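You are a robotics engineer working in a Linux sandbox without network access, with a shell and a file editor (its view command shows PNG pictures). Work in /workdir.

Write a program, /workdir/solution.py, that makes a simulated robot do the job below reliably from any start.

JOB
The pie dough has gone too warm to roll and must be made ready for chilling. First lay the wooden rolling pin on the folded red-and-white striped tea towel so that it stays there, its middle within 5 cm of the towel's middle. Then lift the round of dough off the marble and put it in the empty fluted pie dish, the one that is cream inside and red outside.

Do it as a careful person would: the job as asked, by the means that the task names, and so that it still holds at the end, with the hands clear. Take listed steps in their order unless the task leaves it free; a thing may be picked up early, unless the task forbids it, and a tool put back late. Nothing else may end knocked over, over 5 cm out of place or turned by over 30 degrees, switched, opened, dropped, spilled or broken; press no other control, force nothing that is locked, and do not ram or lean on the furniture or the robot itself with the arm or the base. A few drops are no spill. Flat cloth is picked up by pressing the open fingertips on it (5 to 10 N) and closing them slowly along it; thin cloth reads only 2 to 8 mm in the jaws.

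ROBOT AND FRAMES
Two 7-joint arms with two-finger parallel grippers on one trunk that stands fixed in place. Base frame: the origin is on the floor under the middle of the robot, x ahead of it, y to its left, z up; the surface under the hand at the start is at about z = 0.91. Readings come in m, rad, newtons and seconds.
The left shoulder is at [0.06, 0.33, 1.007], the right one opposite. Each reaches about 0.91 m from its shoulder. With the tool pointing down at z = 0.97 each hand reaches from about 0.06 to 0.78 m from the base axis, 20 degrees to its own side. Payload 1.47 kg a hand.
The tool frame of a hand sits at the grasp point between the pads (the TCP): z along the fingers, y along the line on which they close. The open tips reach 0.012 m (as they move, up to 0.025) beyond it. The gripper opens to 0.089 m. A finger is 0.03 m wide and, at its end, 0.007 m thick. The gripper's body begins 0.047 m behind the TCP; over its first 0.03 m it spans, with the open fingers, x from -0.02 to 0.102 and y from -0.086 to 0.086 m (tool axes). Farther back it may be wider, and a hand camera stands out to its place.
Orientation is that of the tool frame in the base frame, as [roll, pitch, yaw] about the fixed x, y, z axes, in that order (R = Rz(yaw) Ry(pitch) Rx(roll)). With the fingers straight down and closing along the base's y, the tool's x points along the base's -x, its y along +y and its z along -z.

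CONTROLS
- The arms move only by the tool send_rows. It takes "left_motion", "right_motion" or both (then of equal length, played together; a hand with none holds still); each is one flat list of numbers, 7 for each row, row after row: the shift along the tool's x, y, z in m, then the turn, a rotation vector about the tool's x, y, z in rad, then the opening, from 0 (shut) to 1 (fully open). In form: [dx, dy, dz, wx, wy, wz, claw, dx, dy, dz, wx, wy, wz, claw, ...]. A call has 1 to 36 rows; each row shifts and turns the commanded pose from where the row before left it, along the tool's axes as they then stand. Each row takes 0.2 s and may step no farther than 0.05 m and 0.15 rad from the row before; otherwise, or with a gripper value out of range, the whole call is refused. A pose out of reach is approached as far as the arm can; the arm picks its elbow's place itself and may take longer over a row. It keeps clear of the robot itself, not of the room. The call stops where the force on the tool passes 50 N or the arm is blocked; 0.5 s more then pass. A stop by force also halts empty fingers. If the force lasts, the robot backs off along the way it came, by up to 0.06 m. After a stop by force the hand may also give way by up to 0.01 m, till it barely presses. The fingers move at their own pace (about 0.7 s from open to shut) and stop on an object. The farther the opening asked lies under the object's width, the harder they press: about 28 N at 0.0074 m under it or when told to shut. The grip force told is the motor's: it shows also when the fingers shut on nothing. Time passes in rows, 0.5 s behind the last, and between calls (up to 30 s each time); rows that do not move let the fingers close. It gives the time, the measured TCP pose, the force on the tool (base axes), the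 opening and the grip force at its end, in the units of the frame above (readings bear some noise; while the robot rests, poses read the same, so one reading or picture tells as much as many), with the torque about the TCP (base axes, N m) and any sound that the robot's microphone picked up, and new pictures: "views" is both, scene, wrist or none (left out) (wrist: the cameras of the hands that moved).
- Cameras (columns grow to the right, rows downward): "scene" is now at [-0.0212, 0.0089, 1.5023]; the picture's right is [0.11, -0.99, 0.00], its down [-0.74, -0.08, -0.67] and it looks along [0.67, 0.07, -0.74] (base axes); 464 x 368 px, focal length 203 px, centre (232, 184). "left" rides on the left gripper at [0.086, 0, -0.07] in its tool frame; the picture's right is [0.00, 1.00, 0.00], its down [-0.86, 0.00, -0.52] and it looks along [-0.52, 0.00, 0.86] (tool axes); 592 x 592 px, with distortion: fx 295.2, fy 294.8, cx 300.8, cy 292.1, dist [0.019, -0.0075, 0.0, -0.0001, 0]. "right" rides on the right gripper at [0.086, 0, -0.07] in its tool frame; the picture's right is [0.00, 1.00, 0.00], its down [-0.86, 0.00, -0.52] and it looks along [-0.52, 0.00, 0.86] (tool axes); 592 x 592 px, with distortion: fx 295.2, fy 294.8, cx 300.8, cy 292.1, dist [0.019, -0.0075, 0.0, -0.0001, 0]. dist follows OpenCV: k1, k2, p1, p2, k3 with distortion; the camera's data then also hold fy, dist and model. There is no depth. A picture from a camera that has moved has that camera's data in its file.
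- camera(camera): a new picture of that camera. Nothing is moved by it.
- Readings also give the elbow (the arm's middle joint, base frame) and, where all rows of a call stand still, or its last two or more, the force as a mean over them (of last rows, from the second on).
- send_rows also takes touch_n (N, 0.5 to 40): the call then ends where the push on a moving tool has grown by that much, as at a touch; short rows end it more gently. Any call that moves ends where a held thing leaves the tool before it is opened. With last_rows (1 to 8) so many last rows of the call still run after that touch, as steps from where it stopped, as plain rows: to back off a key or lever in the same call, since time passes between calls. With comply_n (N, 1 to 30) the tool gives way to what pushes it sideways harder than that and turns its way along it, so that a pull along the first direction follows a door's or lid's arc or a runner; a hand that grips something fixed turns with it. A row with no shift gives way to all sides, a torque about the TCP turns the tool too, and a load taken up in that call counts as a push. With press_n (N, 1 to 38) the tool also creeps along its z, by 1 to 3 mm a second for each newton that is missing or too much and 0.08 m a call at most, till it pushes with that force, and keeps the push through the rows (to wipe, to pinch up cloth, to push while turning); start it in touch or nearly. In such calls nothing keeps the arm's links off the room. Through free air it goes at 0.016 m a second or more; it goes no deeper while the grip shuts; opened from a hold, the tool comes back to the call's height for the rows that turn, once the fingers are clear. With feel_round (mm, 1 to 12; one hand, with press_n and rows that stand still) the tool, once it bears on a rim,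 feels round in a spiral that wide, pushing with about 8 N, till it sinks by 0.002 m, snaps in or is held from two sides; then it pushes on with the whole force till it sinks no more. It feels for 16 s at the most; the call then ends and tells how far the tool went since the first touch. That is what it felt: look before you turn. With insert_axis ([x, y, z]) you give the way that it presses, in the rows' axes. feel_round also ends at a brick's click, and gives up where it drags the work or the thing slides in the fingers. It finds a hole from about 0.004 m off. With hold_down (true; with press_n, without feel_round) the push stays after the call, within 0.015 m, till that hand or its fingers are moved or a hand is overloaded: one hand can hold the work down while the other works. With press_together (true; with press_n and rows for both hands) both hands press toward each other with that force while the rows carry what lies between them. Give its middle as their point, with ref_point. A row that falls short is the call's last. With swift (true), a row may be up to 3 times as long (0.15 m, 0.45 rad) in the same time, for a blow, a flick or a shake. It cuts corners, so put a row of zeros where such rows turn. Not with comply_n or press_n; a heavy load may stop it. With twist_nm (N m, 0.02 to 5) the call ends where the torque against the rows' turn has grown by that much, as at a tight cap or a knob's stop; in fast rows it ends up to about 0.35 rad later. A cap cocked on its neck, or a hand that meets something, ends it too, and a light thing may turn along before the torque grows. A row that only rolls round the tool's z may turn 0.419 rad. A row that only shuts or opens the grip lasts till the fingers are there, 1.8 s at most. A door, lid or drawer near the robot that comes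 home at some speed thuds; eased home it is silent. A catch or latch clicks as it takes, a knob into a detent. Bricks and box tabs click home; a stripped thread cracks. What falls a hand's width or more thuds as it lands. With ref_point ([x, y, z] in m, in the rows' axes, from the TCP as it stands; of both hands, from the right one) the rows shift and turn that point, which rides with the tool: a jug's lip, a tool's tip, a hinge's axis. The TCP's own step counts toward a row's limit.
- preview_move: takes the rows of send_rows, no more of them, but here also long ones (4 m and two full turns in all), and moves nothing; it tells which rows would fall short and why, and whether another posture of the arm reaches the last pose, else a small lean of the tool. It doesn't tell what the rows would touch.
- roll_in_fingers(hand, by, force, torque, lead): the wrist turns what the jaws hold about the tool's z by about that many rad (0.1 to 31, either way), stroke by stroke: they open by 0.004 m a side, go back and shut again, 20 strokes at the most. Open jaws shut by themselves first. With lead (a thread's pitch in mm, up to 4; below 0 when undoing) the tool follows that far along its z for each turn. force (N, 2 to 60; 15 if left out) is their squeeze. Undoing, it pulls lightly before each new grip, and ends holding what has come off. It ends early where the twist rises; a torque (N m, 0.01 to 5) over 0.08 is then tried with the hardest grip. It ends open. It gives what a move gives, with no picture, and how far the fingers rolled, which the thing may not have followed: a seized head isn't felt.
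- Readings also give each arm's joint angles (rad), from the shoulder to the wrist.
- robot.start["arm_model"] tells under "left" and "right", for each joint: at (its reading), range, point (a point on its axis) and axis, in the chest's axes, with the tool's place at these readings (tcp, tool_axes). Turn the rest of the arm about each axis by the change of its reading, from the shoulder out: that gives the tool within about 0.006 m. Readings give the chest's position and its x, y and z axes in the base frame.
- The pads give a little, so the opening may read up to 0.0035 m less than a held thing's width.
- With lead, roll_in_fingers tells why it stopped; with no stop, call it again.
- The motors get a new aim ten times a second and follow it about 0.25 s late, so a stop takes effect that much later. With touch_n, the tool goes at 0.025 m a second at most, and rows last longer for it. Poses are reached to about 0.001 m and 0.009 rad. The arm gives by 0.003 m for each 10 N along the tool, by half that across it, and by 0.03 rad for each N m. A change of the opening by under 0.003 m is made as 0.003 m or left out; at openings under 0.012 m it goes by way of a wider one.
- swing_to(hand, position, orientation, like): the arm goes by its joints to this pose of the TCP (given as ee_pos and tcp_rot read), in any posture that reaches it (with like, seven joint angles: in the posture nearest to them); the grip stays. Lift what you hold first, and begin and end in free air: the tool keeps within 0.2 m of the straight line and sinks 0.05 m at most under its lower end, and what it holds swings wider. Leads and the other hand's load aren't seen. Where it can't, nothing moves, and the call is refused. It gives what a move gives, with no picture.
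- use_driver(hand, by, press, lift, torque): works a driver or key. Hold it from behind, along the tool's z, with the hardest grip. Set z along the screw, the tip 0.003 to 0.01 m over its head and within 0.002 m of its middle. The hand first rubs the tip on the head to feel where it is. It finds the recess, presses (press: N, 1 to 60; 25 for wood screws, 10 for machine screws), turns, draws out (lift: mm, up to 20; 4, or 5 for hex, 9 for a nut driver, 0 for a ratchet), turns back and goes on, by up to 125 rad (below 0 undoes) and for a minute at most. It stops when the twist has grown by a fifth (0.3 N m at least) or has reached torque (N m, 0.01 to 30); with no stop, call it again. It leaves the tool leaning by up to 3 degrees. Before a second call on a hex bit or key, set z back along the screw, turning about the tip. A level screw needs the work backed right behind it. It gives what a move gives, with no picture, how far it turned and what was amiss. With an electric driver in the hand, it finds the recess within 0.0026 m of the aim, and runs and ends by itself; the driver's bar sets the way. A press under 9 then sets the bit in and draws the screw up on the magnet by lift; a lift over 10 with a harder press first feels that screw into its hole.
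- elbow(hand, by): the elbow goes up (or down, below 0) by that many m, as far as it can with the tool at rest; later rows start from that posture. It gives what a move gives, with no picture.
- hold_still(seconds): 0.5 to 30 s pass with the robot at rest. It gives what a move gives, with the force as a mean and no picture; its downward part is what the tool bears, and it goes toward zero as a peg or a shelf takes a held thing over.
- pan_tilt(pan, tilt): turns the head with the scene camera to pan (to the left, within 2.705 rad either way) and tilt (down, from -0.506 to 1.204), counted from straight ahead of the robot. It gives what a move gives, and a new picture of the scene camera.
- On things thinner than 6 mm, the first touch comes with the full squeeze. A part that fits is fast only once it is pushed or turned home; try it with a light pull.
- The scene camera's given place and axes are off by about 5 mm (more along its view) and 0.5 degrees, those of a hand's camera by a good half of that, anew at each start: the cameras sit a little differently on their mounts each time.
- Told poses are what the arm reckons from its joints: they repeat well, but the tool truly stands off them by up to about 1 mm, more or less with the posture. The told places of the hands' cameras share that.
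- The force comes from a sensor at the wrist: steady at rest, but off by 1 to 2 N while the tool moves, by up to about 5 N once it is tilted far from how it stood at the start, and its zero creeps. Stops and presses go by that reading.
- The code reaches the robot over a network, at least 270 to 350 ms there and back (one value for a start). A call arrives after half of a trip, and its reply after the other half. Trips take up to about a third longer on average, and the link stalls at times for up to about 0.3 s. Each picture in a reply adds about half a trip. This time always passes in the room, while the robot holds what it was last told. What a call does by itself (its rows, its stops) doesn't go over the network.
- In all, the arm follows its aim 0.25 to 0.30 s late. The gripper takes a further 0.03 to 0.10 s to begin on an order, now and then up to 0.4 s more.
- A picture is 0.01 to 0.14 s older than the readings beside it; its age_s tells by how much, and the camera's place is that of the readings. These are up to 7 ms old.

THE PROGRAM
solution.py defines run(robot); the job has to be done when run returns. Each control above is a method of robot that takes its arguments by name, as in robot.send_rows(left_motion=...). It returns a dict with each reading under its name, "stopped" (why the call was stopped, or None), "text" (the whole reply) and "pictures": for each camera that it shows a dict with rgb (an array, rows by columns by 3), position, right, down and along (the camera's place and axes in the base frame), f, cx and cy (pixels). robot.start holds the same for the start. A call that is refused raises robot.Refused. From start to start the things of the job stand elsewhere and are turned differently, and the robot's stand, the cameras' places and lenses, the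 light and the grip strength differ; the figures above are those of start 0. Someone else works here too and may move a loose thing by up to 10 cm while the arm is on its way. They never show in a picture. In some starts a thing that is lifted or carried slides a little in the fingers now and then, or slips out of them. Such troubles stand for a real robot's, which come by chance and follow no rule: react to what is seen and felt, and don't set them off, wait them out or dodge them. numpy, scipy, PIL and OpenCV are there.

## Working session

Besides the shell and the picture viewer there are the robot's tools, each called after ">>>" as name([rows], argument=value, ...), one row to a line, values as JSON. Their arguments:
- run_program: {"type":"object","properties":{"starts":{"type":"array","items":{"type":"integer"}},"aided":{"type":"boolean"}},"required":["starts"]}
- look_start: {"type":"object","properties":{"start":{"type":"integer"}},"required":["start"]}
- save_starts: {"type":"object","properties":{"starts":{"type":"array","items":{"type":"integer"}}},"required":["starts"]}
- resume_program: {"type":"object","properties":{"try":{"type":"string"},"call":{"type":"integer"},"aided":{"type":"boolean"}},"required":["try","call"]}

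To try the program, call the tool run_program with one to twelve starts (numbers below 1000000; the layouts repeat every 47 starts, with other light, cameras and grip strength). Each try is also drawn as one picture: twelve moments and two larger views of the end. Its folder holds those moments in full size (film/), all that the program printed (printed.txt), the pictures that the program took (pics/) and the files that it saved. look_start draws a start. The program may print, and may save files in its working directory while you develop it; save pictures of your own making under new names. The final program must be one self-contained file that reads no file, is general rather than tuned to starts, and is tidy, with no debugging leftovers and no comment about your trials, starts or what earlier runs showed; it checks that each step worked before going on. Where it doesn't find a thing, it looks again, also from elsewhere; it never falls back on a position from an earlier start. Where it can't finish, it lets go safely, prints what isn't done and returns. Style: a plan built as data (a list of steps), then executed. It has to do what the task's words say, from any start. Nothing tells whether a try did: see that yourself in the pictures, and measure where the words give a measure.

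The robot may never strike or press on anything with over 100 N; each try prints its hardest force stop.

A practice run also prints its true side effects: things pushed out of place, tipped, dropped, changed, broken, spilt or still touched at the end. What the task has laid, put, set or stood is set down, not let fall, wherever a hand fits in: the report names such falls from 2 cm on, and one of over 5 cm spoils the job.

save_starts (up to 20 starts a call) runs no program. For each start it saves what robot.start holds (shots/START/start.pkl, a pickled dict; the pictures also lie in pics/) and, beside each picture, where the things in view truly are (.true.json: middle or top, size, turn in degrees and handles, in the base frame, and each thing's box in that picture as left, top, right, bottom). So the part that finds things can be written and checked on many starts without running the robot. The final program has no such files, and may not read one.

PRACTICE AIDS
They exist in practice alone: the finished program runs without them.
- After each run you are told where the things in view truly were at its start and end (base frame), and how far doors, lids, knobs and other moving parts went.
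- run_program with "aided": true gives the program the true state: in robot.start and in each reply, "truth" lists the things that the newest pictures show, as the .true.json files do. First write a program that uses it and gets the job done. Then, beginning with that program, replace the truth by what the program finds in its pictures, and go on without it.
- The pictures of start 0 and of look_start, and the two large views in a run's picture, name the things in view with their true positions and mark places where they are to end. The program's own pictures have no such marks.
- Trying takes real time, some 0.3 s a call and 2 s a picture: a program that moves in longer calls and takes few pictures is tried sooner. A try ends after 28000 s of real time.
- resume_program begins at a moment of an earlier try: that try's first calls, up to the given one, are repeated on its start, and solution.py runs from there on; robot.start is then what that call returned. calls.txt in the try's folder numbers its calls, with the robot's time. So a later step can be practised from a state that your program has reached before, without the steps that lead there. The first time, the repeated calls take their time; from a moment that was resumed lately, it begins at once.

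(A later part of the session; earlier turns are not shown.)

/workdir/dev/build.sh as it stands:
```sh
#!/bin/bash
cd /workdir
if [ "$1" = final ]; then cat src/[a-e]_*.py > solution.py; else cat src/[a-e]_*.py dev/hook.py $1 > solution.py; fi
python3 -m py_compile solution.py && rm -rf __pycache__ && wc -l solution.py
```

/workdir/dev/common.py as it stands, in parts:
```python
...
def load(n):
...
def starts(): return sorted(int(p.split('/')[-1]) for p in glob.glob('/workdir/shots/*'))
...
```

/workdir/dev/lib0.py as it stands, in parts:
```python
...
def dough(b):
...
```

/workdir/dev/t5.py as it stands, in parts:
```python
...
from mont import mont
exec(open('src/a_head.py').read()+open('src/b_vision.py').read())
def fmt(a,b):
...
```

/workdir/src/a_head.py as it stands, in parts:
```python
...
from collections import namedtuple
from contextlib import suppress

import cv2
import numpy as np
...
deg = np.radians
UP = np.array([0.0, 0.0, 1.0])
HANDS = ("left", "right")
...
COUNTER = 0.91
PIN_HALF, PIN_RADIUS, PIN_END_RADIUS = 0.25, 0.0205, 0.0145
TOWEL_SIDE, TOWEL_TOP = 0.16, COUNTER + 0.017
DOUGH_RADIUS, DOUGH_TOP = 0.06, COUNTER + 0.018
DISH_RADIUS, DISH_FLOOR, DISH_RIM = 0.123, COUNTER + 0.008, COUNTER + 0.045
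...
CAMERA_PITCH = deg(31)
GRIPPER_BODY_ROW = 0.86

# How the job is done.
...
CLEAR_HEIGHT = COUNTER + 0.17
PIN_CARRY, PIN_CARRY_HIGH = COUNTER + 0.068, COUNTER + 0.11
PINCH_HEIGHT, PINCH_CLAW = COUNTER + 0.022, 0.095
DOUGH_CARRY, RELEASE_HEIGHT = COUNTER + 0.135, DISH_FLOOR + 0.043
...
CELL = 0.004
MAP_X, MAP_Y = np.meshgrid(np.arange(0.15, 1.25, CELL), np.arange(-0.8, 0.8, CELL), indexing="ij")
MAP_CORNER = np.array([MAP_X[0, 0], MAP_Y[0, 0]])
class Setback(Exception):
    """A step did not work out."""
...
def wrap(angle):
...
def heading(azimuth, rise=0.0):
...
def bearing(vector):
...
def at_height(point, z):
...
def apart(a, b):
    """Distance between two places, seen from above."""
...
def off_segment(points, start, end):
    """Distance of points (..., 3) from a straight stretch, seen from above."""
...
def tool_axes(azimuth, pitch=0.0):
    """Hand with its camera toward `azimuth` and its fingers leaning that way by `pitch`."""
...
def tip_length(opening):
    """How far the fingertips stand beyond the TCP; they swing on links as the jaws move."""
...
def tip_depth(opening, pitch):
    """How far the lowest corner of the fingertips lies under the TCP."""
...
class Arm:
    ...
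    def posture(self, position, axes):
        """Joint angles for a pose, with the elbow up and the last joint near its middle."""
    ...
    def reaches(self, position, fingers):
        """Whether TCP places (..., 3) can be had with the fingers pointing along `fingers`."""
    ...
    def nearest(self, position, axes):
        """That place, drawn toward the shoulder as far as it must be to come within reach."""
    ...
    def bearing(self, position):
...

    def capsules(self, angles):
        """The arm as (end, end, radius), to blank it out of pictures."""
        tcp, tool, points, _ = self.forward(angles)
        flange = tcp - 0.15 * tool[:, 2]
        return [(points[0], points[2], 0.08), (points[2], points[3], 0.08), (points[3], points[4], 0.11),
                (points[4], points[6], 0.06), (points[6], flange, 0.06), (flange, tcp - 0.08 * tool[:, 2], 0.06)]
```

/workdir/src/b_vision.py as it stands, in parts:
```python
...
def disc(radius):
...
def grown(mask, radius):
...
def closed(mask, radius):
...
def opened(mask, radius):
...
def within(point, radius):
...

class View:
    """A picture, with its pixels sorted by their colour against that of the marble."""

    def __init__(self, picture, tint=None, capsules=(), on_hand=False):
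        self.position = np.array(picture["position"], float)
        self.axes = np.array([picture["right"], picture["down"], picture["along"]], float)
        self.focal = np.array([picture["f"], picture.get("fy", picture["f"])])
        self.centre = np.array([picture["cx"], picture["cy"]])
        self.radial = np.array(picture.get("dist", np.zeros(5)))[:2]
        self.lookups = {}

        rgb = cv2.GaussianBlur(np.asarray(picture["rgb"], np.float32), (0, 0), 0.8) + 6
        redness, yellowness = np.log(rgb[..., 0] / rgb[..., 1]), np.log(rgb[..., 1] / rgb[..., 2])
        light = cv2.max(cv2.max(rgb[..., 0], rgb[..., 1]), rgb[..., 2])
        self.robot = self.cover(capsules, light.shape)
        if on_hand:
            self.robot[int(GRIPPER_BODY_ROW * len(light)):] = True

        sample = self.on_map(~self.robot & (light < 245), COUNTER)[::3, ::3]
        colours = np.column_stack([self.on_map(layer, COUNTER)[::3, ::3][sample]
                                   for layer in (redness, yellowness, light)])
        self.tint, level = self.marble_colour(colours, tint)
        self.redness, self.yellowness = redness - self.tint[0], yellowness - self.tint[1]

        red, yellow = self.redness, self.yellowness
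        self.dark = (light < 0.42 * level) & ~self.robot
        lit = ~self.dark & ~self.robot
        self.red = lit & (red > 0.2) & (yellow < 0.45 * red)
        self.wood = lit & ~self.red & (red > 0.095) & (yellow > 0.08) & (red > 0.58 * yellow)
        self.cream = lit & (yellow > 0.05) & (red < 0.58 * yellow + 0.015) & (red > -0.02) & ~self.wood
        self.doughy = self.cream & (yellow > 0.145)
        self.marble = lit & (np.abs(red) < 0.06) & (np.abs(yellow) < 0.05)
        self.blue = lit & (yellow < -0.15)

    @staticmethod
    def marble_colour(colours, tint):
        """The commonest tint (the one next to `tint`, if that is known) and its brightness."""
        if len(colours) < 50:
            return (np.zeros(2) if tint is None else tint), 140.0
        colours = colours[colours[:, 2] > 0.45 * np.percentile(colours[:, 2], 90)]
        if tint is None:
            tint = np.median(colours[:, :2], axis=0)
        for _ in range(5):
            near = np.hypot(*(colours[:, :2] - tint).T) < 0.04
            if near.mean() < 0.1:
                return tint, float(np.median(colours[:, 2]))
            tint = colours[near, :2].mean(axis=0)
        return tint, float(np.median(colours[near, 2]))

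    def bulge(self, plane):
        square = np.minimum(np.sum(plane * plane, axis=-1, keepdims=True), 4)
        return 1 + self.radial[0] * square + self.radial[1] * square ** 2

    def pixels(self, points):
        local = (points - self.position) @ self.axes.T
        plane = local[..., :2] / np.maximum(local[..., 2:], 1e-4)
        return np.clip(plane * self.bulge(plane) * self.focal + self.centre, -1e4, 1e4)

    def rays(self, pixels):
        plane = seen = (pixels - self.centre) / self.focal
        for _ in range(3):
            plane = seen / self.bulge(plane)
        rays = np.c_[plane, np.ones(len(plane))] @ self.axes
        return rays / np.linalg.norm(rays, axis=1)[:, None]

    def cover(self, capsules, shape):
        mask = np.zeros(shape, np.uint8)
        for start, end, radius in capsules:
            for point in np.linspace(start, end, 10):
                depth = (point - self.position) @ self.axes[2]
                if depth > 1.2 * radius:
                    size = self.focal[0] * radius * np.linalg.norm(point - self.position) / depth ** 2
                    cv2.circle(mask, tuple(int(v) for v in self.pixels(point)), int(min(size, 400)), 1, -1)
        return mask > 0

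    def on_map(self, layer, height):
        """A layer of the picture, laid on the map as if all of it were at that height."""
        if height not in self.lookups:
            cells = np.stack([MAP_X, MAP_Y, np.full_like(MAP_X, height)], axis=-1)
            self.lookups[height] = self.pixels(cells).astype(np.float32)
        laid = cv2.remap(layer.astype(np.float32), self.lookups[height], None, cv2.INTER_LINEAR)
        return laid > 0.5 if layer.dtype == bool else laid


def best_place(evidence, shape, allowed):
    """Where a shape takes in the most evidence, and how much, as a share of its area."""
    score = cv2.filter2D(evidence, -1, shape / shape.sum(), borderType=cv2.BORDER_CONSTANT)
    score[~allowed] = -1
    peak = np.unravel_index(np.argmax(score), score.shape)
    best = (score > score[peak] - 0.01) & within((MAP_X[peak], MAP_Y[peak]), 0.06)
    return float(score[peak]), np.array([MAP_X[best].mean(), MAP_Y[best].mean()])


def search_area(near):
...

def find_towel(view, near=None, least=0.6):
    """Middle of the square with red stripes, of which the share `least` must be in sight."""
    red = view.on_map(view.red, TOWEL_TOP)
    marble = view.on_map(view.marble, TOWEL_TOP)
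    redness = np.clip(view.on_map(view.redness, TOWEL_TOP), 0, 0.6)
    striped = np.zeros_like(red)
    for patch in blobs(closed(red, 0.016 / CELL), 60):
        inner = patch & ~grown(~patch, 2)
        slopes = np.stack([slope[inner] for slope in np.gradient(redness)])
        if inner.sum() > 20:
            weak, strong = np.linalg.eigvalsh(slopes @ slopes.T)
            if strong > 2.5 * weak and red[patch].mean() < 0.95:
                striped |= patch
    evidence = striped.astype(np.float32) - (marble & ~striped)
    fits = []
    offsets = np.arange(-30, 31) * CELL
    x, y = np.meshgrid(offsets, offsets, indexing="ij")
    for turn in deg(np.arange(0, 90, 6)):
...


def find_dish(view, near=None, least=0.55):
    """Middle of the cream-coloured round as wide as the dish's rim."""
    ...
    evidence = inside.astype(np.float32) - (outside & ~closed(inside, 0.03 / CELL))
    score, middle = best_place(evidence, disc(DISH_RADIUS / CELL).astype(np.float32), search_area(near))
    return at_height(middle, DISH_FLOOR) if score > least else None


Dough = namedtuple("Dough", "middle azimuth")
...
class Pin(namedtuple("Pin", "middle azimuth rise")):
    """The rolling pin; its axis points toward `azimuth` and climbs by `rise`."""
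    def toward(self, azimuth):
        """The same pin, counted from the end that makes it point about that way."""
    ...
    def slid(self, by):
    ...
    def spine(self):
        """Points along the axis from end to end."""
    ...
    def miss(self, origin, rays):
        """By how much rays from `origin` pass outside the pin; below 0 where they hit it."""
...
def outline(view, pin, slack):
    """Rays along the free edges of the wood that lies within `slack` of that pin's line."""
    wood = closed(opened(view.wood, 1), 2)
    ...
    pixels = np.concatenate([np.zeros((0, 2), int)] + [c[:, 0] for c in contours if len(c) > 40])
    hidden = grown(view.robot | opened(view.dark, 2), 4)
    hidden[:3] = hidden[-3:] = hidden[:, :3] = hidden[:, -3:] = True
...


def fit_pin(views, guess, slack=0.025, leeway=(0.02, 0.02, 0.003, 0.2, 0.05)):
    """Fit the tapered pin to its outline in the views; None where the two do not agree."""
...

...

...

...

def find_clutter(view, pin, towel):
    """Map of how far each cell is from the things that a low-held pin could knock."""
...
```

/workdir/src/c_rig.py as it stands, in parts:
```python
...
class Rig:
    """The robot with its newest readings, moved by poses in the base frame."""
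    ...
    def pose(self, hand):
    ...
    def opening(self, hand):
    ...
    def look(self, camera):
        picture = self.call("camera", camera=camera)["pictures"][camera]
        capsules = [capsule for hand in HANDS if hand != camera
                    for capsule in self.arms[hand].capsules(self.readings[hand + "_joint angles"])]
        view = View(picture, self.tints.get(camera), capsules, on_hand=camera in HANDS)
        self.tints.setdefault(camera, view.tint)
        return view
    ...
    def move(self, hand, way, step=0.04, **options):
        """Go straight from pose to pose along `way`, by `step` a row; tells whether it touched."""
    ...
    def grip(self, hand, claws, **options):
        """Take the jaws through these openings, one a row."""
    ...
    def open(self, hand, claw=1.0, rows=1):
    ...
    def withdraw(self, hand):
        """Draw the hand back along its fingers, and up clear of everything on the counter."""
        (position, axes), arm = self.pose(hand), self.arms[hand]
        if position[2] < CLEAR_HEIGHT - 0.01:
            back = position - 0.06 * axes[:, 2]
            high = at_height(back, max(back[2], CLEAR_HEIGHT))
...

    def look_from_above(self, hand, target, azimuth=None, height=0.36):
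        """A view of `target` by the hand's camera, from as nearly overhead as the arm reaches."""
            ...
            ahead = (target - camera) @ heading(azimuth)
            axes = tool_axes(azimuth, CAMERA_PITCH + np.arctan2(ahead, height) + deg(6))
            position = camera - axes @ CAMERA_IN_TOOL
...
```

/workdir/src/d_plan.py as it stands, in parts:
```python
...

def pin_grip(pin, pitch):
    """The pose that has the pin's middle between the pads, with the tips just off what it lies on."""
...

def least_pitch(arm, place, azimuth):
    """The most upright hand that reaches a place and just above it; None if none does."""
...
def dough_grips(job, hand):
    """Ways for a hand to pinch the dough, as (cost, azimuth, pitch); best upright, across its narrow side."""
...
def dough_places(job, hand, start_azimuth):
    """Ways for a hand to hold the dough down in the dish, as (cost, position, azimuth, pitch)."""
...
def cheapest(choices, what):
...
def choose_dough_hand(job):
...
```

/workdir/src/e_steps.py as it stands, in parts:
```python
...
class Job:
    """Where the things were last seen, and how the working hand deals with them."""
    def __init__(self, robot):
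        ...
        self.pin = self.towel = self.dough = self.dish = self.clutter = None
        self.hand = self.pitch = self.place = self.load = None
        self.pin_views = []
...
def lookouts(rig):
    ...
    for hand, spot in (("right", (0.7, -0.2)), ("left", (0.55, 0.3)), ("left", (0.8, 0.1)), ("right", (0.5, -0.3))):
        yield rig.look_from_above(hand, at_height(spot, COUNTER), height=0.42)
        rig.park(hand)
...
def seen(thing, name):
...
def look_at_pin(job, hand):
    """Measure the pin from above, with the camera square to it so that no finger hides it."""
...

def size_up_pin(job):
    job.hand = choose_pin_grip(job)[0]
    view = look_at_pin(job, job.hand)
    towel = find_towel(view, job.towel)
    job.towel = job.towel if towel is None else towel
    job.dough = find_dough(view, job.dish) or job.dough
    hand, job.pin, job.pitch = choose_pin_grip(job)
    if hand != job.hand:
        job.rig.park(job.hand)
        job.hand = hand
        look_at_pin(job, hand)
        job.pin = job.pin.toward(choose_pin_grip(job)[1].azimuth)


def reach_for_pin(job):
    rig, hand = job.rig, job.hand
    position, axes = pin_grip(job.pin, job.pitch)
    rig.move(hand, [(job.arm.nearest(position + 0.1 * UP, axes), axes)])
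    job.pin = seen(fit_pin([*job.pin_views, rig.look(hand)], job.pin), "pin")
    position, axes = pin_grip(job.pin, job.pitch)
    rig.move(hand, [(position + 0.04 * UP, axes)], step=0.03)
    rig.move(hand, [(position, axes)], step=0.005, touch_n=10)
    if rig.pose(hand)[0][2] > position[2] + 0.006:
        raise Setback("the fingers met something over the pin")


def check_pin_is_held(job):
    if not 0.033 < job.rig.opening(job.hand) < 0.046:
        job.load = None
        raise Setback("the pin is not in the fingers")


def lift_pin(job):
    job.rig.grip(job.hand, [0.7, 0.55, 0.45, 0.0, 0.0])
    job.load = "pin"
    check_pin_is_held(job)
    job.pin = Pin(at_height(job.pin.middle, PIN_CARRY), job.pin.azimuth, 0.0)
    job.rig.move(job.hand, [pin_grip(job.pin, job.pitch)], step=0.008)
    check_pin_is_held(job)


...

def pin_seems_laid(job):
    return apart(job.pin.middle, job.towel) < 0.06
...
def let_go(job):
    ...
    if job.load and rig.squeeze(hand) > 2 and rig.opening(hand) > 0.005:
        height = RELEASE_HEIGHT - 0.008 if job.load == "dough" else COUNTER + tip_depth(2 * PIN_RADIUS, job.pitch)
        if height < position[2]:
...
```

View /workdir/dev/m1.png

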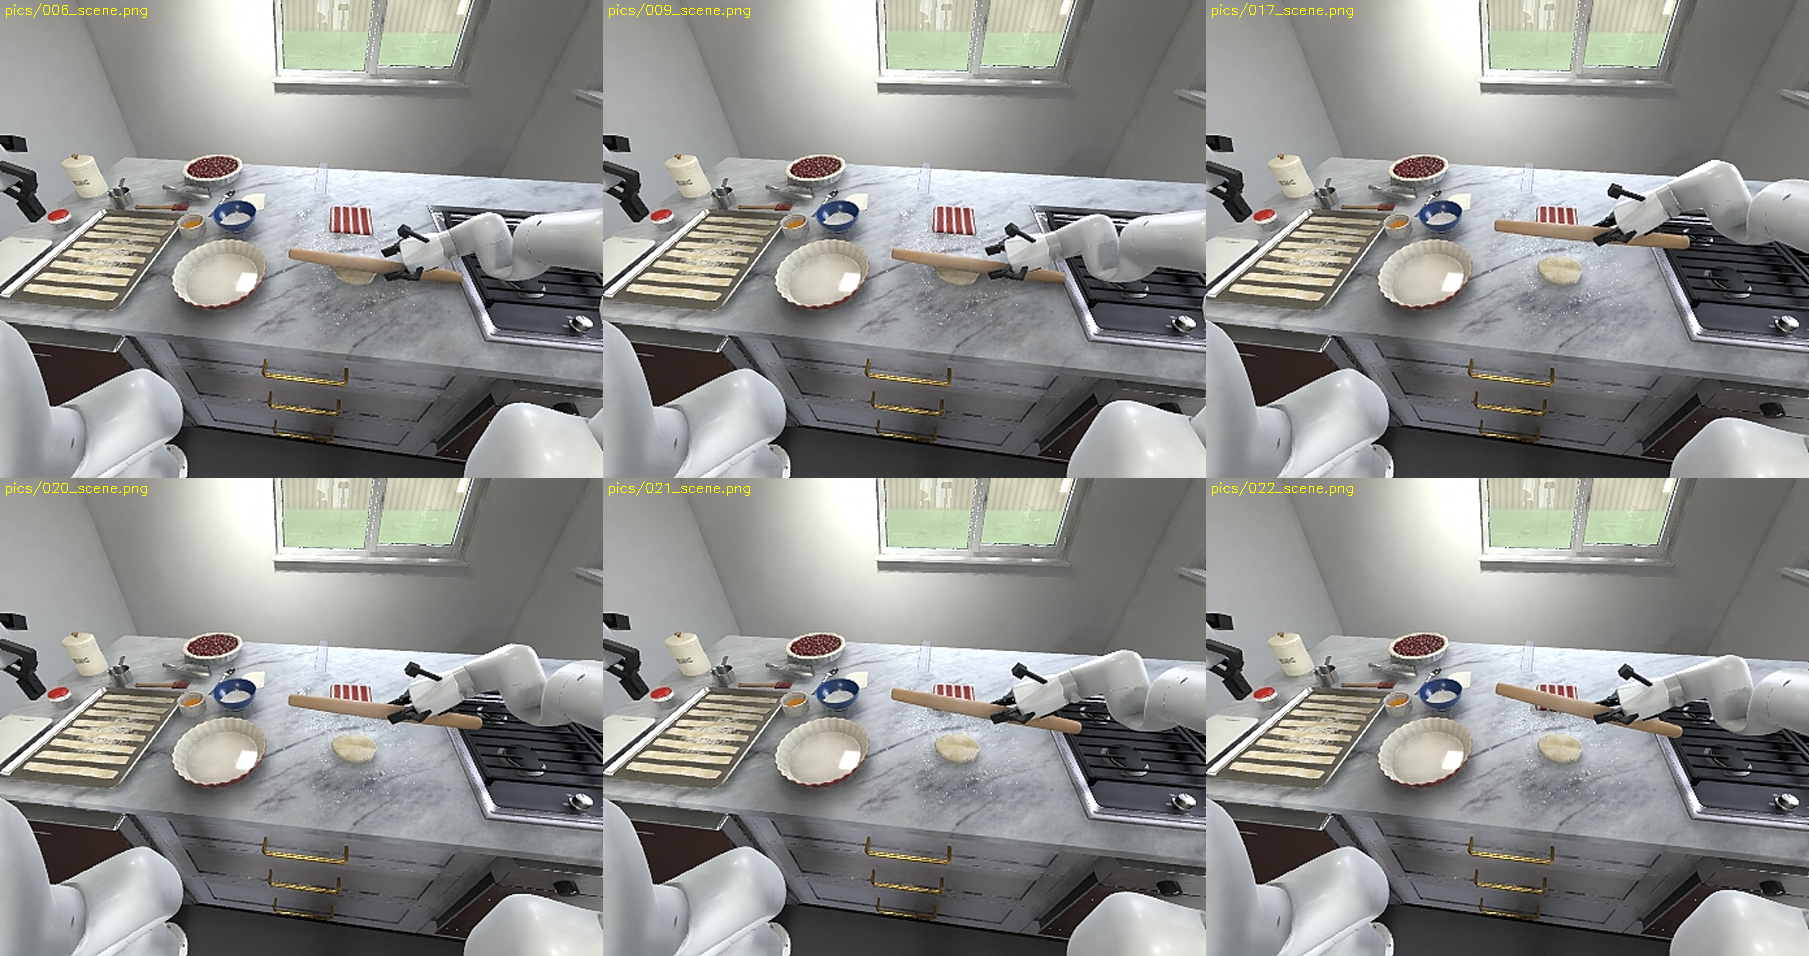

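```bash
cd /workdir && python3 - <<'EOF'
h=open('src/a_head.py').read()
i=h.index("    def capsules(self, angles):")
h=h[:i].rstrip()+"\n\n"
h=h.replace("GRIPPER_BODY_ROW = 0.86\n","")
h=h.replace("PIN_CARRY, PIN_CARRY_HIGH = COUNTER + 0.068, COUNTER + 0.11\n","PIN_PITCH = deg(49)  # leaning so far, the gripper's body just rests on the pin and stops it from tipping\nPIN_CARRY, PIN_CARRY_HIGH, PIN_CARRY_RISE = COUNTER + 0.068, COUNTER + 0.11, deg(2)\n")
open('src/a_head.py','w').write(h)

v=open('src/b_vision.py').read()
i=v.index("class View:");j=v.index("def best_place(")
v=v[:i]+'''class View:
    """A picture, with its pixels sorted by their colour against that of the marble."""

    def __init__(self, picture, tint=None, gripper=()):
        self.position = np.array(picture["position"], float)
        self.axes = np.array([picture["right"], picture["down"], picture["along"]], float)
        self.focal = np.array([picture["f"], picture.get("fy", picture["f"])])
        self.centre = np.array([picture["cx"], picture["cy"]])
        self.radial = np.array(picture.get("dist", np.zeros(5)))[:2]
        self.lookups = {}

        rgb = cv2.GaussianBlur(np.asarray(picture["rgb"], np.float32), (0, 0), 0.8) + 6
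        redness, yellowness = np.log(rgb[..., 0] / rgb[..., 1]), np.log(rgb[..., 1] / rgb[..., 2])
        light = rgb.max(axis=2)
        hidden = np.zeros(light.shape, np.uint8)
        for corners in gripper:
            cv2.fillConvexPoly(hidden, cv2.convexHull(self.pixels(corners).astype(np.int32)), 1)
        self.hidden = hidden > 0

        sample = self.on_map(~self.hidden & (light < 245), COUNTER)[::3, ::3]
        colours = np.column_stack([self.on_map(layer, COUNTER)[::3, ::3][sample]
                                   for layer in (redness, yellowness, light)])
        self.tint, level = self.marble_colour(colours, tint)
        red, yellow = redness - self.tint[0], yellowness - self.tint[1]
        self.redness, self.yellowness = red, yellow

        self.dark = (light < 0.42 * level) & ~self.hidden
        lit = (light > 0.22 * level) & ~self.hidden
        self.red = lit & (red > 0.2) & (yellow < 0.45 * red)
        self.wood = lit & ~self.red & (red > 0.095) & (yellow > 0.08) & (red > 0.58 * yellow)
        self.cream = lit & (yellow > 0.05) & (red < 0.58 * yellow + 0.015) & (red > -0.02) & ~self.wood
        self.doughy = self.cream & (yellow > 0.145)
        self.marble = lit & (np.abs(red) < 0.06) & (np.abs(yellow) < 0.05)
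        self.blue = lit & (yellow < -0.15)

    @staticmethod
    def marble_colour(colours, tint):
        """The commonest tint (the one next to `tint`, if that is known) and its brightness."""
        if len(colours) < 50:
            return (np.zeros(2) if tint is None else tint), 140.0
        colours = colours[colours[:, 2] > 0.45 * np.percentile(colours[:, 2], 90)]
        if tint is None:
            tint = np.percentile(colours[:, :2], 35, axis=0)
        for _ in range(5):
            near = np.hypot(*(colours[:, :2] - tint).T) < 0.04
            if near.mean() < 0.1:
                return tint, float(np.median(colours[:, 2]))
            tint = colours[near, :2].mean(axis=0)
        return tint, float(np.median(colours[near, 2]))

    def bulge(self, plane):
        square = np.minimum(np.sum(plane * plane, axis=-1, keepdims=True), 4)
        return 1 + self.radial[0] * square + self.radial[1] * square ** 2

    def pixels(self, points):
        local = (points - self.position) @ self.axes.T
        plane = local[..., :2] / np.maximum(local[..., 2:], 1e-4)
        return np.clip(plane * self.bulge(plane) * self.focal + self.centre, -1e4, 1e4)

    def rays(self, pixels):
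        plane = seen = (pixels - self.centre) / self.focal
        for _ in range(3):
            plane = seen / self.bulge(plane)
        rays = np.c_[plane, np.ones(len(plane))] @ self.axes
        return rays / np.linalg.norm(rays, axis=1)[:, None]

    def on_map(self, layer, height):
        """A layer of the picture, laid on the map as if all of it were at that height."""
        if height not in self.lookups:
            cells = np.stack([MAP_X, MAP_Y, np.full_like(MAP_X, height)], axis=-1)
            self.lookups[height] = self.pixels(cells).astype(np.float32)
        laid = cv2.remap(layer.astype(np.float32), self.lookups[height], None, cv2.INTER_LINEAR)
        return laid > 0.5 if layer.dtype == bool else laid


def gripper_parts(position, axes, opening):
    """Boxes, by their corners, that take in what a hand's camera sees of its own gripper."""
    half, tip = opening / 2, tip_length(opening)
    boxes = [((-0.03, 0.022), (-0.1, 0.1), (-0.06, -0.046))]
    for side in (-1, 1):
        boxes.append(((-0.017, 0.017), (side * (half - 0.002), side * (half + 0.011)), (tip - 0.045, tip + 0.002)))
        boxes.append(((-0.016, 0.016), (side * (half - 0.002), side * (half + 0.04)), (-0.06, tip - 0.036)))
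    return [position + np.array(list(product(*box))) @ axes.T for box in boxes]


'''+v[j:]

i=v.index("def find_towel(");j=v.index("def find_dish(")
v=v[:i]+'''def find_towel(view, near=None, least=0.6):
    """Middle of the red-striped square of the towel's size, of which the share `least` must be in sight."""
    cloth = closed(view.on_map(view.red, TOWEL_TOP), 0.012 / CELL)
    marble = view.on_map(view.marble, TOWEL_TOP)
    evidence = cloth.astype(np.float32) - (marble & ~cloth)
    x, y = np.meshgrid(*[np.arange(-36, 37) * CELL] * 2, indexing="ij")
    fits = []
    for turn in deg(np.arange(0, 90, 6)):
        extent = np.maximum(abs(x * np.cos(turn) + y * np.sin(turn)), abs(y * np.cos(turn) - x * np.sin(turn)))
        square, border = extent < TOWEL_SIDE / 2, abs(extent - TOWEL_SIDE / 2 - 0.025) < 0.012
        fits.append(best_place(share(evidence, square) - share(cloth, border), near))
    score, middle = max(fits, key=lambda fit: fit[0])
    return at_height(middle, TOWEL_TOP) if score > least else None


'''+v[j:]
i=v.index("def best_place(");j=v.index("def find_towel(")
v=v[:i]+'''def share(layer, shape):
    """For each cell of the map, the mean of a layer under a shape centred there."""
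    kernel = shape.astype(np.float32)
    return cv2.filter2D(layer.astype(np.float32), -1, kernel / kernel.sum(), borderType=cv2.BORDER_CONSTANT)


def best_place(scores, near):
    """The highest score and its place, around `near` or else anywhere that a hand might get to."""
    allowed = within((0.06, 0.33), 1.02) | within((0.06, -0.33), 1.02) if near is None else within(near, 0.16)
    scores = np.where(allowed, scores, -1)
    peak = np.unravel_index(np.argmax(scores), scores.shape)
    best = (scores > scores[peak] - 0.01) & within((MAP_X[peak], MAP_Y[peak]), 0.06)
    return float(scores[peak]), np.array([MAP_X[best].mean(), MAP_Y[best].mean()])


'''+v[j:]
v=v.replace("score, middle = best_place(evidence, disc(DISH_RADIUS / CELL).astype(np.float32), search_area(near))","score, middle = best_place(share(evidence, disc(DISH_RADIUS / CELL)), near)")
v=v.replace("hidden = grown(view.robot | opened(view.dark, 2), 4)","hidden = grown(view.hidden, 4)")
i=v.index("def fit_pin(");j=v.index("def find_clutter(")
v=v[:i]+'''def fit_pin(views, guess, slack=0.025):
    """Fit the tapered pin to its outline in the views; None where the two do not agree."""
    edges = [(view, outline(view, guess, slack)) for view in views]
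    if min(len(rays) for _, rays in edges) < 40:
        return None

    def misfit(pin, blur):
        """In pixels; the colour of the wood spreads beyond the pin by `blur`."""
        return np.concatenate([pin.miss(view.position, rays) * view.focal[0] * np.abs(rays[:, 2])
                               / (view.position[2] - guess.middle[2]) - blur for view, rays in edges])

    def errors(values):
        expected = (values[2] - guess.middle[2]) / 0.003, (values[4] - guess.rise) / 0.05, values[5] / 0.5
        return np.r_[misfit(Pin(values[:3], *values[3:5]), values[5]), expected]

    def refined(pin, blur, softness):
        values = least_squares(errors, np.r_[pin.middle, pin.azimuth, pin.rise, blur], loss="cauchy",
                               f_scale=softness, x_scale=(0.01, 0.01, 0.01, 0.05, 0.05, 1), max_nfev=20).x
        return Pin(values[:3], *values[3:5]), values[5]

    pin, blur = refined(guess, 0.0, 4.0)
    pin = min((pin.slid(by) for by in np.arange(-0.1, 0.1, 0.004)),
              key=lambda slid: np.log1p((misfit(slid, blur) / 3) ** 2).sum() + 50 * apart(slid.middle, guess.middle))
    pin, blur = refined(pin, blur, 1.5)
    return pin if np.mean(np.abs(misfit(pin, blur)) < 3) > 0.6 else None


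'''+v[j:]
open('src/b_vision.py','w').write(v)
h=open('src/a_head.py').read()
h=h.replace("from contextlib import suppress\n","from contextlib import suppress\nfrom itertools import product\n")
open('src/a_head.py','w').write(h)

c=open('src/c_rig.py').read()
i=c.index("        capsules = [");j=c.index("        self.tints.setdefault")
c=c[:i]+'''        gripper = gripper_parts(*self.pose(camera), self.opening(camera)) if camera in HANDS else ()
        view = View(picture, self.tints.get(camera), gripper)
'''+c[j:]
c=c.replace("height=0.36","height=0.4").replace("+ deg(6))","+ deg(2))")
open('src/c_rig.py','w').write(c)

d=open('src/d_plan.py').read()
i=d.index("def pin_grip(");j=d.index("def least_pitch(")
d=d[:i]+'''def pin_grip(pin, lead):
    """The pose that holds the pin with its middle `lead` ahead of the pads, the tips just off what it lies on."""
    axes = tool_axes(pin.azimuth, PIN_PITCH + pin.rise)
    above = tip_depth(2 * PIN_RADIUS, PIN_PITCH) - PIN_RADIUS + 0.002
    return pin.slid(-lead).middle - axes[:, 2] * above / np.cos(PIN_PITCH), axes


def can_hold_pin(arm, pin, lead, spare=0.0):
    """Whether the arm reaches the pin as it lies and lifted, even if it lay farther by `spare`."""
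    position, axes = pin_grip(pin, lead)
    position = position + spare * heading(arm.bearing(position))
    return (abs(wrap(pin.azimuth - arm.bearing(position))) < deg(115)
            and arm.reaches(np.array([position, position + 0.04 * UP]), axes[:, 2]).all())


def crowding(job, pin):
    """How much too near a pin comes to the other things."""
    cells = np.clip(np.round((pin.spine()[:, :2] - MAP_CORNER) / CELL).astype(int), 0, np.array(MAP_X.shape) - 1)
    return max(0.0, 0.06 - job.clutter[cells[:, 0], cells[:, 1]].min())


def pin_places(job, arm, start_azimuth):
    """Ways for the pin to lie on the towel, as (cost, pin), the best first; it must leave the dough free."""
    places, outward = [], arm.bearing(job.towel)
    for azimuth, short in product(start_azimuth + deg(np.arange(-135, 136, 5)), (0, 0.01, 0.02, 0.03, 0.038)):
        if abs(wrap(azimuth - outward)) < deg(90):
            pin = Pin(at_height(job.towel - short * heading(outward), TOWEL_TOP + PIN_RADIUS), azimuth, 0.0)
            cost = 5 * (short / 0.02) ** 2 + 3 * abs(azimuth - start_azimuth) + 400 * crowding(job, pin)
            if job.dough is not None:
                cost += 400 * max(0, 0.13 - off_segment(pin.spine(), job.dough.middle, job.dough.middle).min())
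            if job.dough is not None and job.dish is not None:
                cost += 200 * max(0, 0.1 - off_segment(pin.spine(), job.dough.middle, job.dish).min())
            places.append((cost, pin))
    return sorted(places, key=lambda place: place[0])


def pin_grips(job, hands):
    """Ways to hold the pin that also reach the towel, as (cost, hand, pin pointing away from the wrist, lead)."""
    for hand, turn in product(hands, (0, np.pi)):
        arm, pin = job.rig.arms[hand], job.pin.toward(job.pin.azimuth + turn)
        leads = [lead for lead in (0.03, 0.05, 0.07, 0.09) if can_hold_pin(arm, pin, lead, 0.005)]
        places = pin_places(job, arm, pin.azimuth) if leads else []
        for lead in leads:
            cost = next((cost for cost, place in places if can_hold_pin(arm, place, lead, 0.015)), None)
            if cost is not None:
                yield cost + 150 * lead + 5 * abs(wrap(pin.azimuth - arm.bearing(pin.middle))), hand, pin, lead


def pin_way(job, place):
    """Poses that carry the pin to just over `place`: low, unless there are things in the way."""
    def pins(haste, height):
        return [Pin(at_height(job.pin.middle + part * (place.middle - job.pin.middle), height),
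                    job.pin.azimuth + min(1, haste * part) * wrap(place.azimuth - job.pin.azimuth), PIN_CARRY_RISE)
                for part in np.linspace(0, 1, 7)]

    haste = min((1.0, 1.5, 2.0), key=lambda haste: sum(crowding(job, pin) for pin in pins(haste, PIN_CARRY)))
    way = pins(haste, PIN_CARRY)
    if max(crowding(job, pin) for pin in way[2:]) > 0.05:
        way = pins(haste, PIN_CARRY_HIGH) + way[-1:]
    return [(job.arm.nearest(position, axes), axes) for position, axes in (pin_grip(pin, job.lead) for pin in way)]


'''+d[j:]
open('src/d_plan.py','w').write(d)

e=open('src/e_steps.py').read()
e=e.replace("self.hand = self.pitch = self.place = self.load = None","self.hand = self.lead = self.pitch = self.place = self.load = None")
i=e.index("def size_up_pin(");j=e.index("def pin_seems_laid(")
e=e[:i]+'''def size_up_pin(job):
    """Choose the hand, and measure the pin and what lies around it with that hand's camera."""
    job.hand = cheapest(pin_grips(job, HANDS), "the pin or the towel")[1]
    view = look_at_pin(job, job.hand)
    towel = find_towel(view, job.towel)
    job.towel = job.towel if towel is None else towel
    job.dough = find_dough(view, job.dish) or job.dough
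    _, _, job.pin, job.lead = cheapest(pin_grips(job, [job.hand]), "the pin or the towel")


def reach_for_pin(job):
    """Look again from close by, and lower the open fingers round the pin till the gripper rests on it."""
    rig, hand = job.rig, job.hand
    position, axes = pin_grip(job.pin, job.lead)
    rig.move(hand, [(job.arm.nearest(position + 0.1 * UP, axes), axes)])
    job.pin = seen(fit_pin([*job.pin_views, rig.look(hand)], job.pin), "pin")
    position, axes = pin_grip(job.pin, job.lead)
    rig.move(hand, [(position + 0.04 * UP, axes)], step=0.03)
    rig.move(hand, [(position - 0.003 * UP, axes)], step=0.003, touch_n=4)
    if rig.pose(hand)[0][2] > position[2] + 0.012:
        raise Setback("the hand met something over the pin")


def check_pin_is_held(job):
    if not 0.033 < job.rig.opening(job.hand) < 0.046:
        job.load = None
        raise Setback("the pin is not in the fingers")


def lift_pin(job):
    job.rig.grip(job.hand, [0.7, 0.55, 0.45, 0.0, 0.0])
    job.load = "pin"
    check_pin_is_held(job)
    job.pin = Pin(at_height(job.pin.middle, PIN_CARRY), job.pin.azimuth, PIN_CARRY_RISE)
    job.rig.move(job.hand, [pin_grip(job.pin, job.lead)], step=0.008)
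    check_pin_is_held(job)


def carry_pin(job):
    """Bring the pin over the towel, and follow the towel if it is seen elsewhere from there."""
    for _ in range(4):
        places = pin_places(job, job.arm, job.pin.azimuth)
        job.place = cheapest((entry for entry in places if can_hold_pin(job.arm, entry[1], job.lead)), "the towel")[1]
        job.rig.move(job.hand, pin_way(job, job.place), step=0.025)
        job.pin = job.place
        check_pin_is_held(job)
        expected, job.towel = job.towel, seen(find_towel(job.rig.look(job.hand), job.towel, least=0.2), "towel")
        if apart(expected, job.towel) < 0.012:
            return


def set_pin_down(job):
    position, axes = pin_grip(job.place, job.lead)
    job.rig.move(job.hand, [(position + 0.018 * UP, axes), (position - 0.008 * UP, axes)], step=0.003, touch_n=6)
    if job.rig.pose(job.hand)[0][2] > position[2] + 0.015:
        raise Setback("the pin met something over the towel")
    job.rig.open(job.hand, rows=8)
    job.load = None
    job.rig.withdraw(job.hand)


'''+e[j:]
e=e.replace("COUNTER + tip_depth(2 * PIN_RADIUS, job.pitch)","COUNTER + tip_depth(2 * PIN_RADIUS, PIN_PITCH)")
open('src/e_steps.py','w').write(e)

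c=open('src/c_rig.py').read()
c=c.replace('''        """Draw the hand back along its fingers, and up clear of everything on the counter."""''','''        """Take the hand up and a little back, clear of everything on the counter."""''')
c=c.replace("back = position - 0.06 * axes[:, 2]","back = position - 0.03 * axes[:, 2] + 0.03 * UP")
open('src/c_rig.py','w').write(c)
EOF
cat > dev/hook.py <<'EOF'


# ======== development hook (not part of the final program) ========
import json as _json, time as _time
_T = {}; _LOG = []; _N = [0]; _HELP = [True]
_NAMES = {"pin": "rolling pin", "towel": "folded tea towel", "dough": "pie dough", "dish": "pie dish"}
def _note(rep):
    tr = rep.get("truth")
    if tr:
        if isinstance(tr, dict): tr = tr.get("things", tr)
        for t in tr:
            if t["name"] in _NAMES.values(): _T[t["name"]] = dict(t, at=rep.get("time"))
_call = Rig.call
_STEP = [""]
def _logged(self, control, **a):
    rep = _call(self, control, **a); _N[0] += 1; _note(rep)
    r = self.readings
    h = a.get("hand") or next((x for x in HANDS if x + "_motion" in a), None)
    _LOG.append({"call": _N[0], "control": control, "step": _STEP[0], "pics": list(rep.get("pictures") or []), "truth": dict(_T),
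                 "hands": {x: [r[x + "_ee_pos"], r[x + "_tcp_rot"], r[x + "_gripper_width"], r[x + "_joint angles"], r[x + "_elbow"], r[x + "_grasp_force"], r[x + "_ft_force"]] for x in HANDS}})
    if h:
        print("   %2d t%5.1f %s %s p%s F%s w%.4f g%.1f e%.2f q%s %s" % (_N[0], r["time"], control[:5], h[0], np.round(r[h + "_ee_pos"], 3), np.round(r[h + "_ft_force"], 1), r[h + "_gripper_width"], r[h + "_grasp_force"], r[h + "_elbow"][2], np.round(r[h + "_joint angles"], 1), (rep["stopped"] or "")[:90]))
    return rep
Rig.call = _logged
def _state(job):
    out = []
    for k, name in _NAMES.items():
        e = getattr(job, k); t = _T.get(name)
        if e is None: out.append(k + " None"); continue
        m = getattr(e, "middle", e)
        s = k + " " + (str(np.round(1000 * (m - t["centre"])).astype(int)[:3 if k == "pin" else 2]) if t else str(m.round(3)))
        if k == "pin":
            s += " az%.1f r%.1f" % (np.degrees(e.azimuth), np.degrees(e.rise))
            if t: s += " (%.0f z%s)" % (t["yaw"], t["foot_top_z"])
        if k == "dough" and t: s += " az%.0f (%s top %.3f)" % (np.degrees(e.azimuth), t["centre"], t["top_z"])
        out.append(s)
    return " | ".join(out) + (" | pitch %.0f" % np.degrees(job.pitch) if job.pitch is not None else " | lead %s" % job.lead)
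def _wrap(f):
    def g(job, *a):
        t = _time.process_time(); _STEP[0] = f.__name__
        try:
            r = f(job, *a); return r
        finally:
            print("%s@%d [%.1fs] %s" % (f.__name__, _N[0], _time.process_time() - t, _state(job)))
    return g
def _helped(f, key, make):
    def g(view, *a, **k):
        e = f(view, *a, **k); t = _T.get(_NAMES[key])
        if not t or not _HELP[0]: return e
        v = view[-1] if isinstance(view, list) else view
        tol = 0.05 if v.position[2] > 1.49 and v.position[0] < 0.1 else 0.025 if f.__name__ == "find_pin" else 0.012
        err = None if e is None else getattr(e, "middle", e) - t["centre"]
        if err is None or np.hypot(*err[:2]) > tol or (f.__name__ == "fit_pin" and abs(err[2]) > 0.007):
            print("      HELP", f.__name__, _N[0], None if err is None else np.round(1000 * err))
            e = make(t)
            if f.__name__ == "fit_pin": e = e.toward(a[0].azimuth)
        return e
    return g
def _tp(t): return Pin(np.array(t["centre"]), deg(t["yaw"]), 0.0).toward(1.57)._replace(rise=deg(4) if 0.937 < t["centre"][2] < 0.945 else 0.0)
find_towel = _helped(find_towel, "towel", lambda t: at_height(t["centre"], TOWEL_TOP))
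find_dish = _helped(find_dish, "dish", lambda t: at_height(t["centre"], DISH_FLOOR))
find_dough = _helped(find_dough, "dough", lambda t: Dough(at_height(t["centre"], DOUGH_TOP), deg(90)))
find_pin = _helped(find_pin, "pin", _tp)
fit_pin = _helped(fit_pin, "pin", _tp)
survey = _wrap(survey)
PLAN = [g._replace(steps=[_wrap(s) for s in g.steps], is_met=_wrap(g.is_met)) for g in PLAN]
ATTEMPTS = 3
_run = run
def run(robot):
    _T.clear(); _LOG.clear(); _N[0] = 0; _note(robot.start)
    try:
        _run(robot)
    finally: _json.dump(_LOG, open("log.json", "w"), default=lambda o: np.asarray(o).tolist())
EOF
dev/build.sh
cat > dev/t6.py <<'EOF'
import sys,time;sys.path.insert(0,'dev')
from common import *
exec(''.join(open(f).read() for f in sorted(glob.glob('src/[a-e]_*.py'))))
class R: pass
for n in starts():
    s,T=load(n);r=R();r.start=s;job=Job(r)
    g=lambda k:np.array(T[k]['centre'])
    job.pin=Pin(g('rolling pin'),deg(T['rolling pin']['yaw']+180),deg(4));job.towel=g('folded tea towel');job.dish=g('pie dish');job.dough=Dough(g('pie dough'),deg(90))
    D=job.dough.middle
    things=((MAP_Y<D[1]-.33)&(abs(MAP_X-D[0]-.1)<.3))|within(job.dish,.126)|within(D+[.168,.409,0],.075)
    job.clutter=cv2.distanceTransform((~things).astype(np.uint8), cv2.DIST_L2, 5) * CELL
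    t=time.time()
    _,job.hand,job.pin,job.lead=cheapest(pin_grips(job,HANDS),'');pl=cheapest((e for e in pin_places(job,job.arm,job.pin.azimuth) if can_hold_pin(job.arm,e[1],job.lead)),'')[1];t1=time.time()-t
    way=pin_way(job,pl)
    Q=[job.arm.posture(*w) for w in way+[pin_grip(job.pin,job.lead),pin_grip(pl,job.lead)]]
    print('%2d %5s az %4.0f lead %.2f -> az %4.0f short %.3f crowd %.3f dough %.3f z %.3f j6 %.2f j7 %.2f %.2fs'%(n,job.hand,np.degrees(job.pin.azimuth),job.lead,np.degrees(pl.azimuth),apart(pl.middle,job.towel),crowding(job,pl),off_segment(pl.spine(),job.dough.middle,job.dough.middle).min(),way[0][0][2],min(q[5] for q in Q),max(abs(q[6]) for q in Q),t1),end=' || ')
    job.pin=pl;t=time.time()
    h=choose_dough_hand(job);c,az,p=min(dough_grips(job,h));c2,pos,az2,p2=cheapest(dough_places(job,h,az),'')
    print('%5s az %4.0f pitch %2.0f -> az %4.0f pitch %2.0f short %.2f %.2fs'%(h,*np.degrees([az,p,az2,p2]),apart(pos,job.dish),time.time()-t))
EOF
python3 dev/t6.py
```

```text
1011 solution.py
 0  left az  -91 lead 0.03 -> az  -31 short 0.000 crowd 0.000 dough 0.297 z 0.985 j6 0.27 j7 1.76 0.06s ||  left az  -89 pitch  0 -> az  -85 pitch  0 short 0.00 0.03s
 1 right az   88 lead 0.03 -> az   33 short 0.000 crowd 0.000 dough 0.170 z 0.985 j6 0.53 j7 2.20 0.08s || right az  -90 pitch  0 -> az  -58 pitch  0 short 0.00 0.02s
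 2 right az   89 lead 0.03 -> az   49 short 0.000 crowd 0.000 dough 0.143 z 0.985 j6 0.60 j7 2.05 0.07s || right az   88 pitch  0 -> az   80 pitch 20 short 0.01 0.07s
 3 right az   88 lead 0.03 -> az   38 short 0.000 crowd 0.000 dough 0.212 z 0.985 j6 0.37 j7 2.08 0.07s ||  left az  -92 pitch  4 -> az  -92 pitch  0 short 0.00 0.05s
 4 right az   88 lead 0.03 -> az   23 short 0.000 crowd 0.000 dough 0.252 z 0.985 j6 0.20 j7 2.12 0.10s || right az   90 pitch  0 -> az   71 pitch 16 short 0.01 0.07s
 5 right az   88 lead 0.03 -> az   43 short 0.000 crowd 0.000 dough 0.262 z 0.985 j6 0.68 j7 2.24 0.11s || right az   91 pitch  0 -> az   90 pitch  0 short 0.00 0.02s
 6 right az   88 lead 0.03 -> az   53 short 0.000 crowd 0.000 dough 0.182 z 0.985 j6 0.58 j7 2.08 0.05s ||  left az  -92 pitch  4 -> az  -94 pitch  0 short 0.00 0.05s
 7 right az   88 lead 0.03 -> az   58 short 0.000 crowd 0.000 dough 0.175 z 0.985 j6 0.77 j7 2.02 0.06s || right az   88 pitch  0 -> az   66 pitch 30 short 0.01 0.08s
 8 right az   89 lead 0.03 -> az   24 short 0.000 crowd 0.000 dough 0.235 z 0.985 j6 0.11 j7 2.09 0.09s ||  left az  -92 pitch  4 -> az  -93 pitch  0 short 0.00 0.05s
10 right az   88 lead 0.03 -> az   58 short 0.000 crowd 0.000 dough 0.253 z 0.985 j6 0.94 j7 2.24 0.10s || right az  -89 pitch  0 -> az  -47 pitch  0 short 0.02 0.03s
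11  left az  -91 lead 0.03 -> az  -46 short 0.000 crowd 0.001 dough 0.272 z 0.985 j6 0.68 j7 1.71 0.08s ||  left az  -66 pitch  6 -> az  -65 pitch  0 short 0.00 0.06s
12 right az   88 lead 0.03 -> az   18 short 0.000 crowd 0.000 dough 0.256 z 0.985 j6 0.10 j7 2.12 0.10s || right az   90 pitch  0 -> az   78 pitch 24 short 0.01 0.07s
13  left az  -92 lead 0.03 -> az  -62 short 0.000 crowd 0.000 dough 0.220 z 0.985 j6 0.55 j7 1.71 0.05s ||  left az  -92 pitch  4 -> az  -90 pitch  0 short 0.00 0.05s
14  left az  -92 lead 0.03 -> az  -42 short 0.000 crowd 0.013 dough 0.288 z 0.985 j6 0.53 j7 1.71 0.07s ||  left az  -92 pitch  4 -> az  -87 pitch  0 short 0.00 0.04s
15  left az  -92 lead 0.03 -> az  -62 short 0.000 crowd 0.000 dough 0.228 z 0.985 j6 0.48 j7 1.76 0.06s ||  left az  -89 pitch  0 -> az  -84 pitch  0 short 0.00 0.04s
16  left az  -91 lead 0.03 -> az  -61 short 0.000 crowd 0.000 dough 0.201 z 0.985 j6 0.66 j7 1.63 0.05s ||  left az  -59 pitch 12 -> az  -55 pitch  0 short 0.00 0.07s
17  left az  -92 lead 0.03 -> az  -47 short 0.000 crowd 0.000 dough 0.257 z 0.985 j6 0.34 j7 1.63 0.06s || right az   90 pitch  0 -> az   85 pitch 18 short 0.01 0.07s
18 right az   88 lead 0.03 -> az   13 short 0.000 crowd 0.000 dough 0.261 z 0.985 j6 -0.06 j7 2.08 0.09s ||  left az  -92 pitch  4 -> az  -94 pitch  0 short 0.00 0.05s
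19 right az   88 lead 0.03 -> az   73 short 0.000 crowd 0.000 dough 0.193 z 0.985 j6 0.95 j7 2.25 0.07s || right az   88 pitch  0 -> az   84 pitch  0 short 0.00 0.02s
20  left az  -92 lead 0.03 -> az  -62 short 0.000 crowd 0.000 dough 0.237 z 0.985 j6 0.62 j7 1.78 0.05s ||  left az  -88 pitch  0 -> az  -90 pitch  0 short 0.00 0.05s
21 right az   88 lead 0.03 -> az   43 short 0.000 crowd 0.000 dough 0.143 z 0.985 j6 0.66 j7 2.20 0.07s || right az  -90 pitch  0 -> az  -51 pitch  0 short 0.00 0.03s
22 right az   88 lead 0.03 -> az   48 short 0.000 crowd 0.000 dough 0.164 z 0.985 j6 0.69 j7 2.24 0.08s || right az   91 pitch  0 -> az   92 pitch  0 short 0.00 0.03s
23 right az   88 lead 0.03 -> az   53 short 0.000 crowd 0.000 dough 0.180 z 0.985 j6 0.68 j7 2.02 0.06s || right az   88 pitch  0 -> az   84 pitch 20 short 0.01 0.07s
24 right az   88 lead 0.03 -> az   33 short 0.000 crowd 0.000 dough 0.240 z 0.985 j6 0.39 j7 2.05 0.09s || right az   88 pitch  0 -> az   61 pitch 28 short 0.01 0.08s
25 right az   89 lead 0.03 -> az   24 short 0.000 crowd 0.000 dough 0.274 z 0.985 j6 0.07 j7 2.05 0.09s ||  left az  -88 pitch  0 -> az  -87 pitch  0 short 0.00 0.04s
26  left az  -92 lead 0.03 -> az  -52 short 0.000 crowd 0.000 dough 0.289 z 0.985 j6 0.29 j7 1.64 0.07s || right az   88 pitch  0 -> az   84 pitch  0 short 0.00 0.02s
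27  left az  -92 lead 0.03 -> az  -57 short 0.000 crowd 0.000 dough 0.188 z 0.985 j6 0.40 j7 1.83 0.05s ||  left az  -91 pitch  0 -> az  -91 pitch  0 short 0.00 0.04s
28 right az   88 lead 0.03 -> az   28 short 0.000 crowd 0.000 dough 0.242 z 0.985 j6 0.19 j7 2.08 0.09s ||  left az  -92 pitch  4 -> az  -92 pitch  0 short 0.00 0.05s
29 right az   88 lead 0.03 -> az   53 short 0.000 crowd 0.000 dough 0.222 z 0.985 j6 0.80 j7 2.15 0.10s || right az   90 pitch  0 -> az   88 pitch 10 short 0.01 0.05s
```

```bash
cd /workdir && python3 - <<'EOF'
h=open('dev/hook.py').read()
h=h.replace("_T = {}; _LOG","import builtins as _b\n_OUT = []\ndef print(*a):\n    s = ' '.join(map(str, a)); _OUT.append(s)\n    if s.startswith(('Trying', 'Not done', 'Done')): _b.print(s[:160])\n_T = {}; _LOG")
h=h.replace('''    finally: _json.dump(''','''    finally:
        open("debug.txt", "w").write("\\n".join(_OUT) + "\\n"); _OUT.clear()
        _json.dump(''')
open('dev/hook.py','w').write(h)
EOF
dev/build.sh
```

```text
1018 solution.py
```

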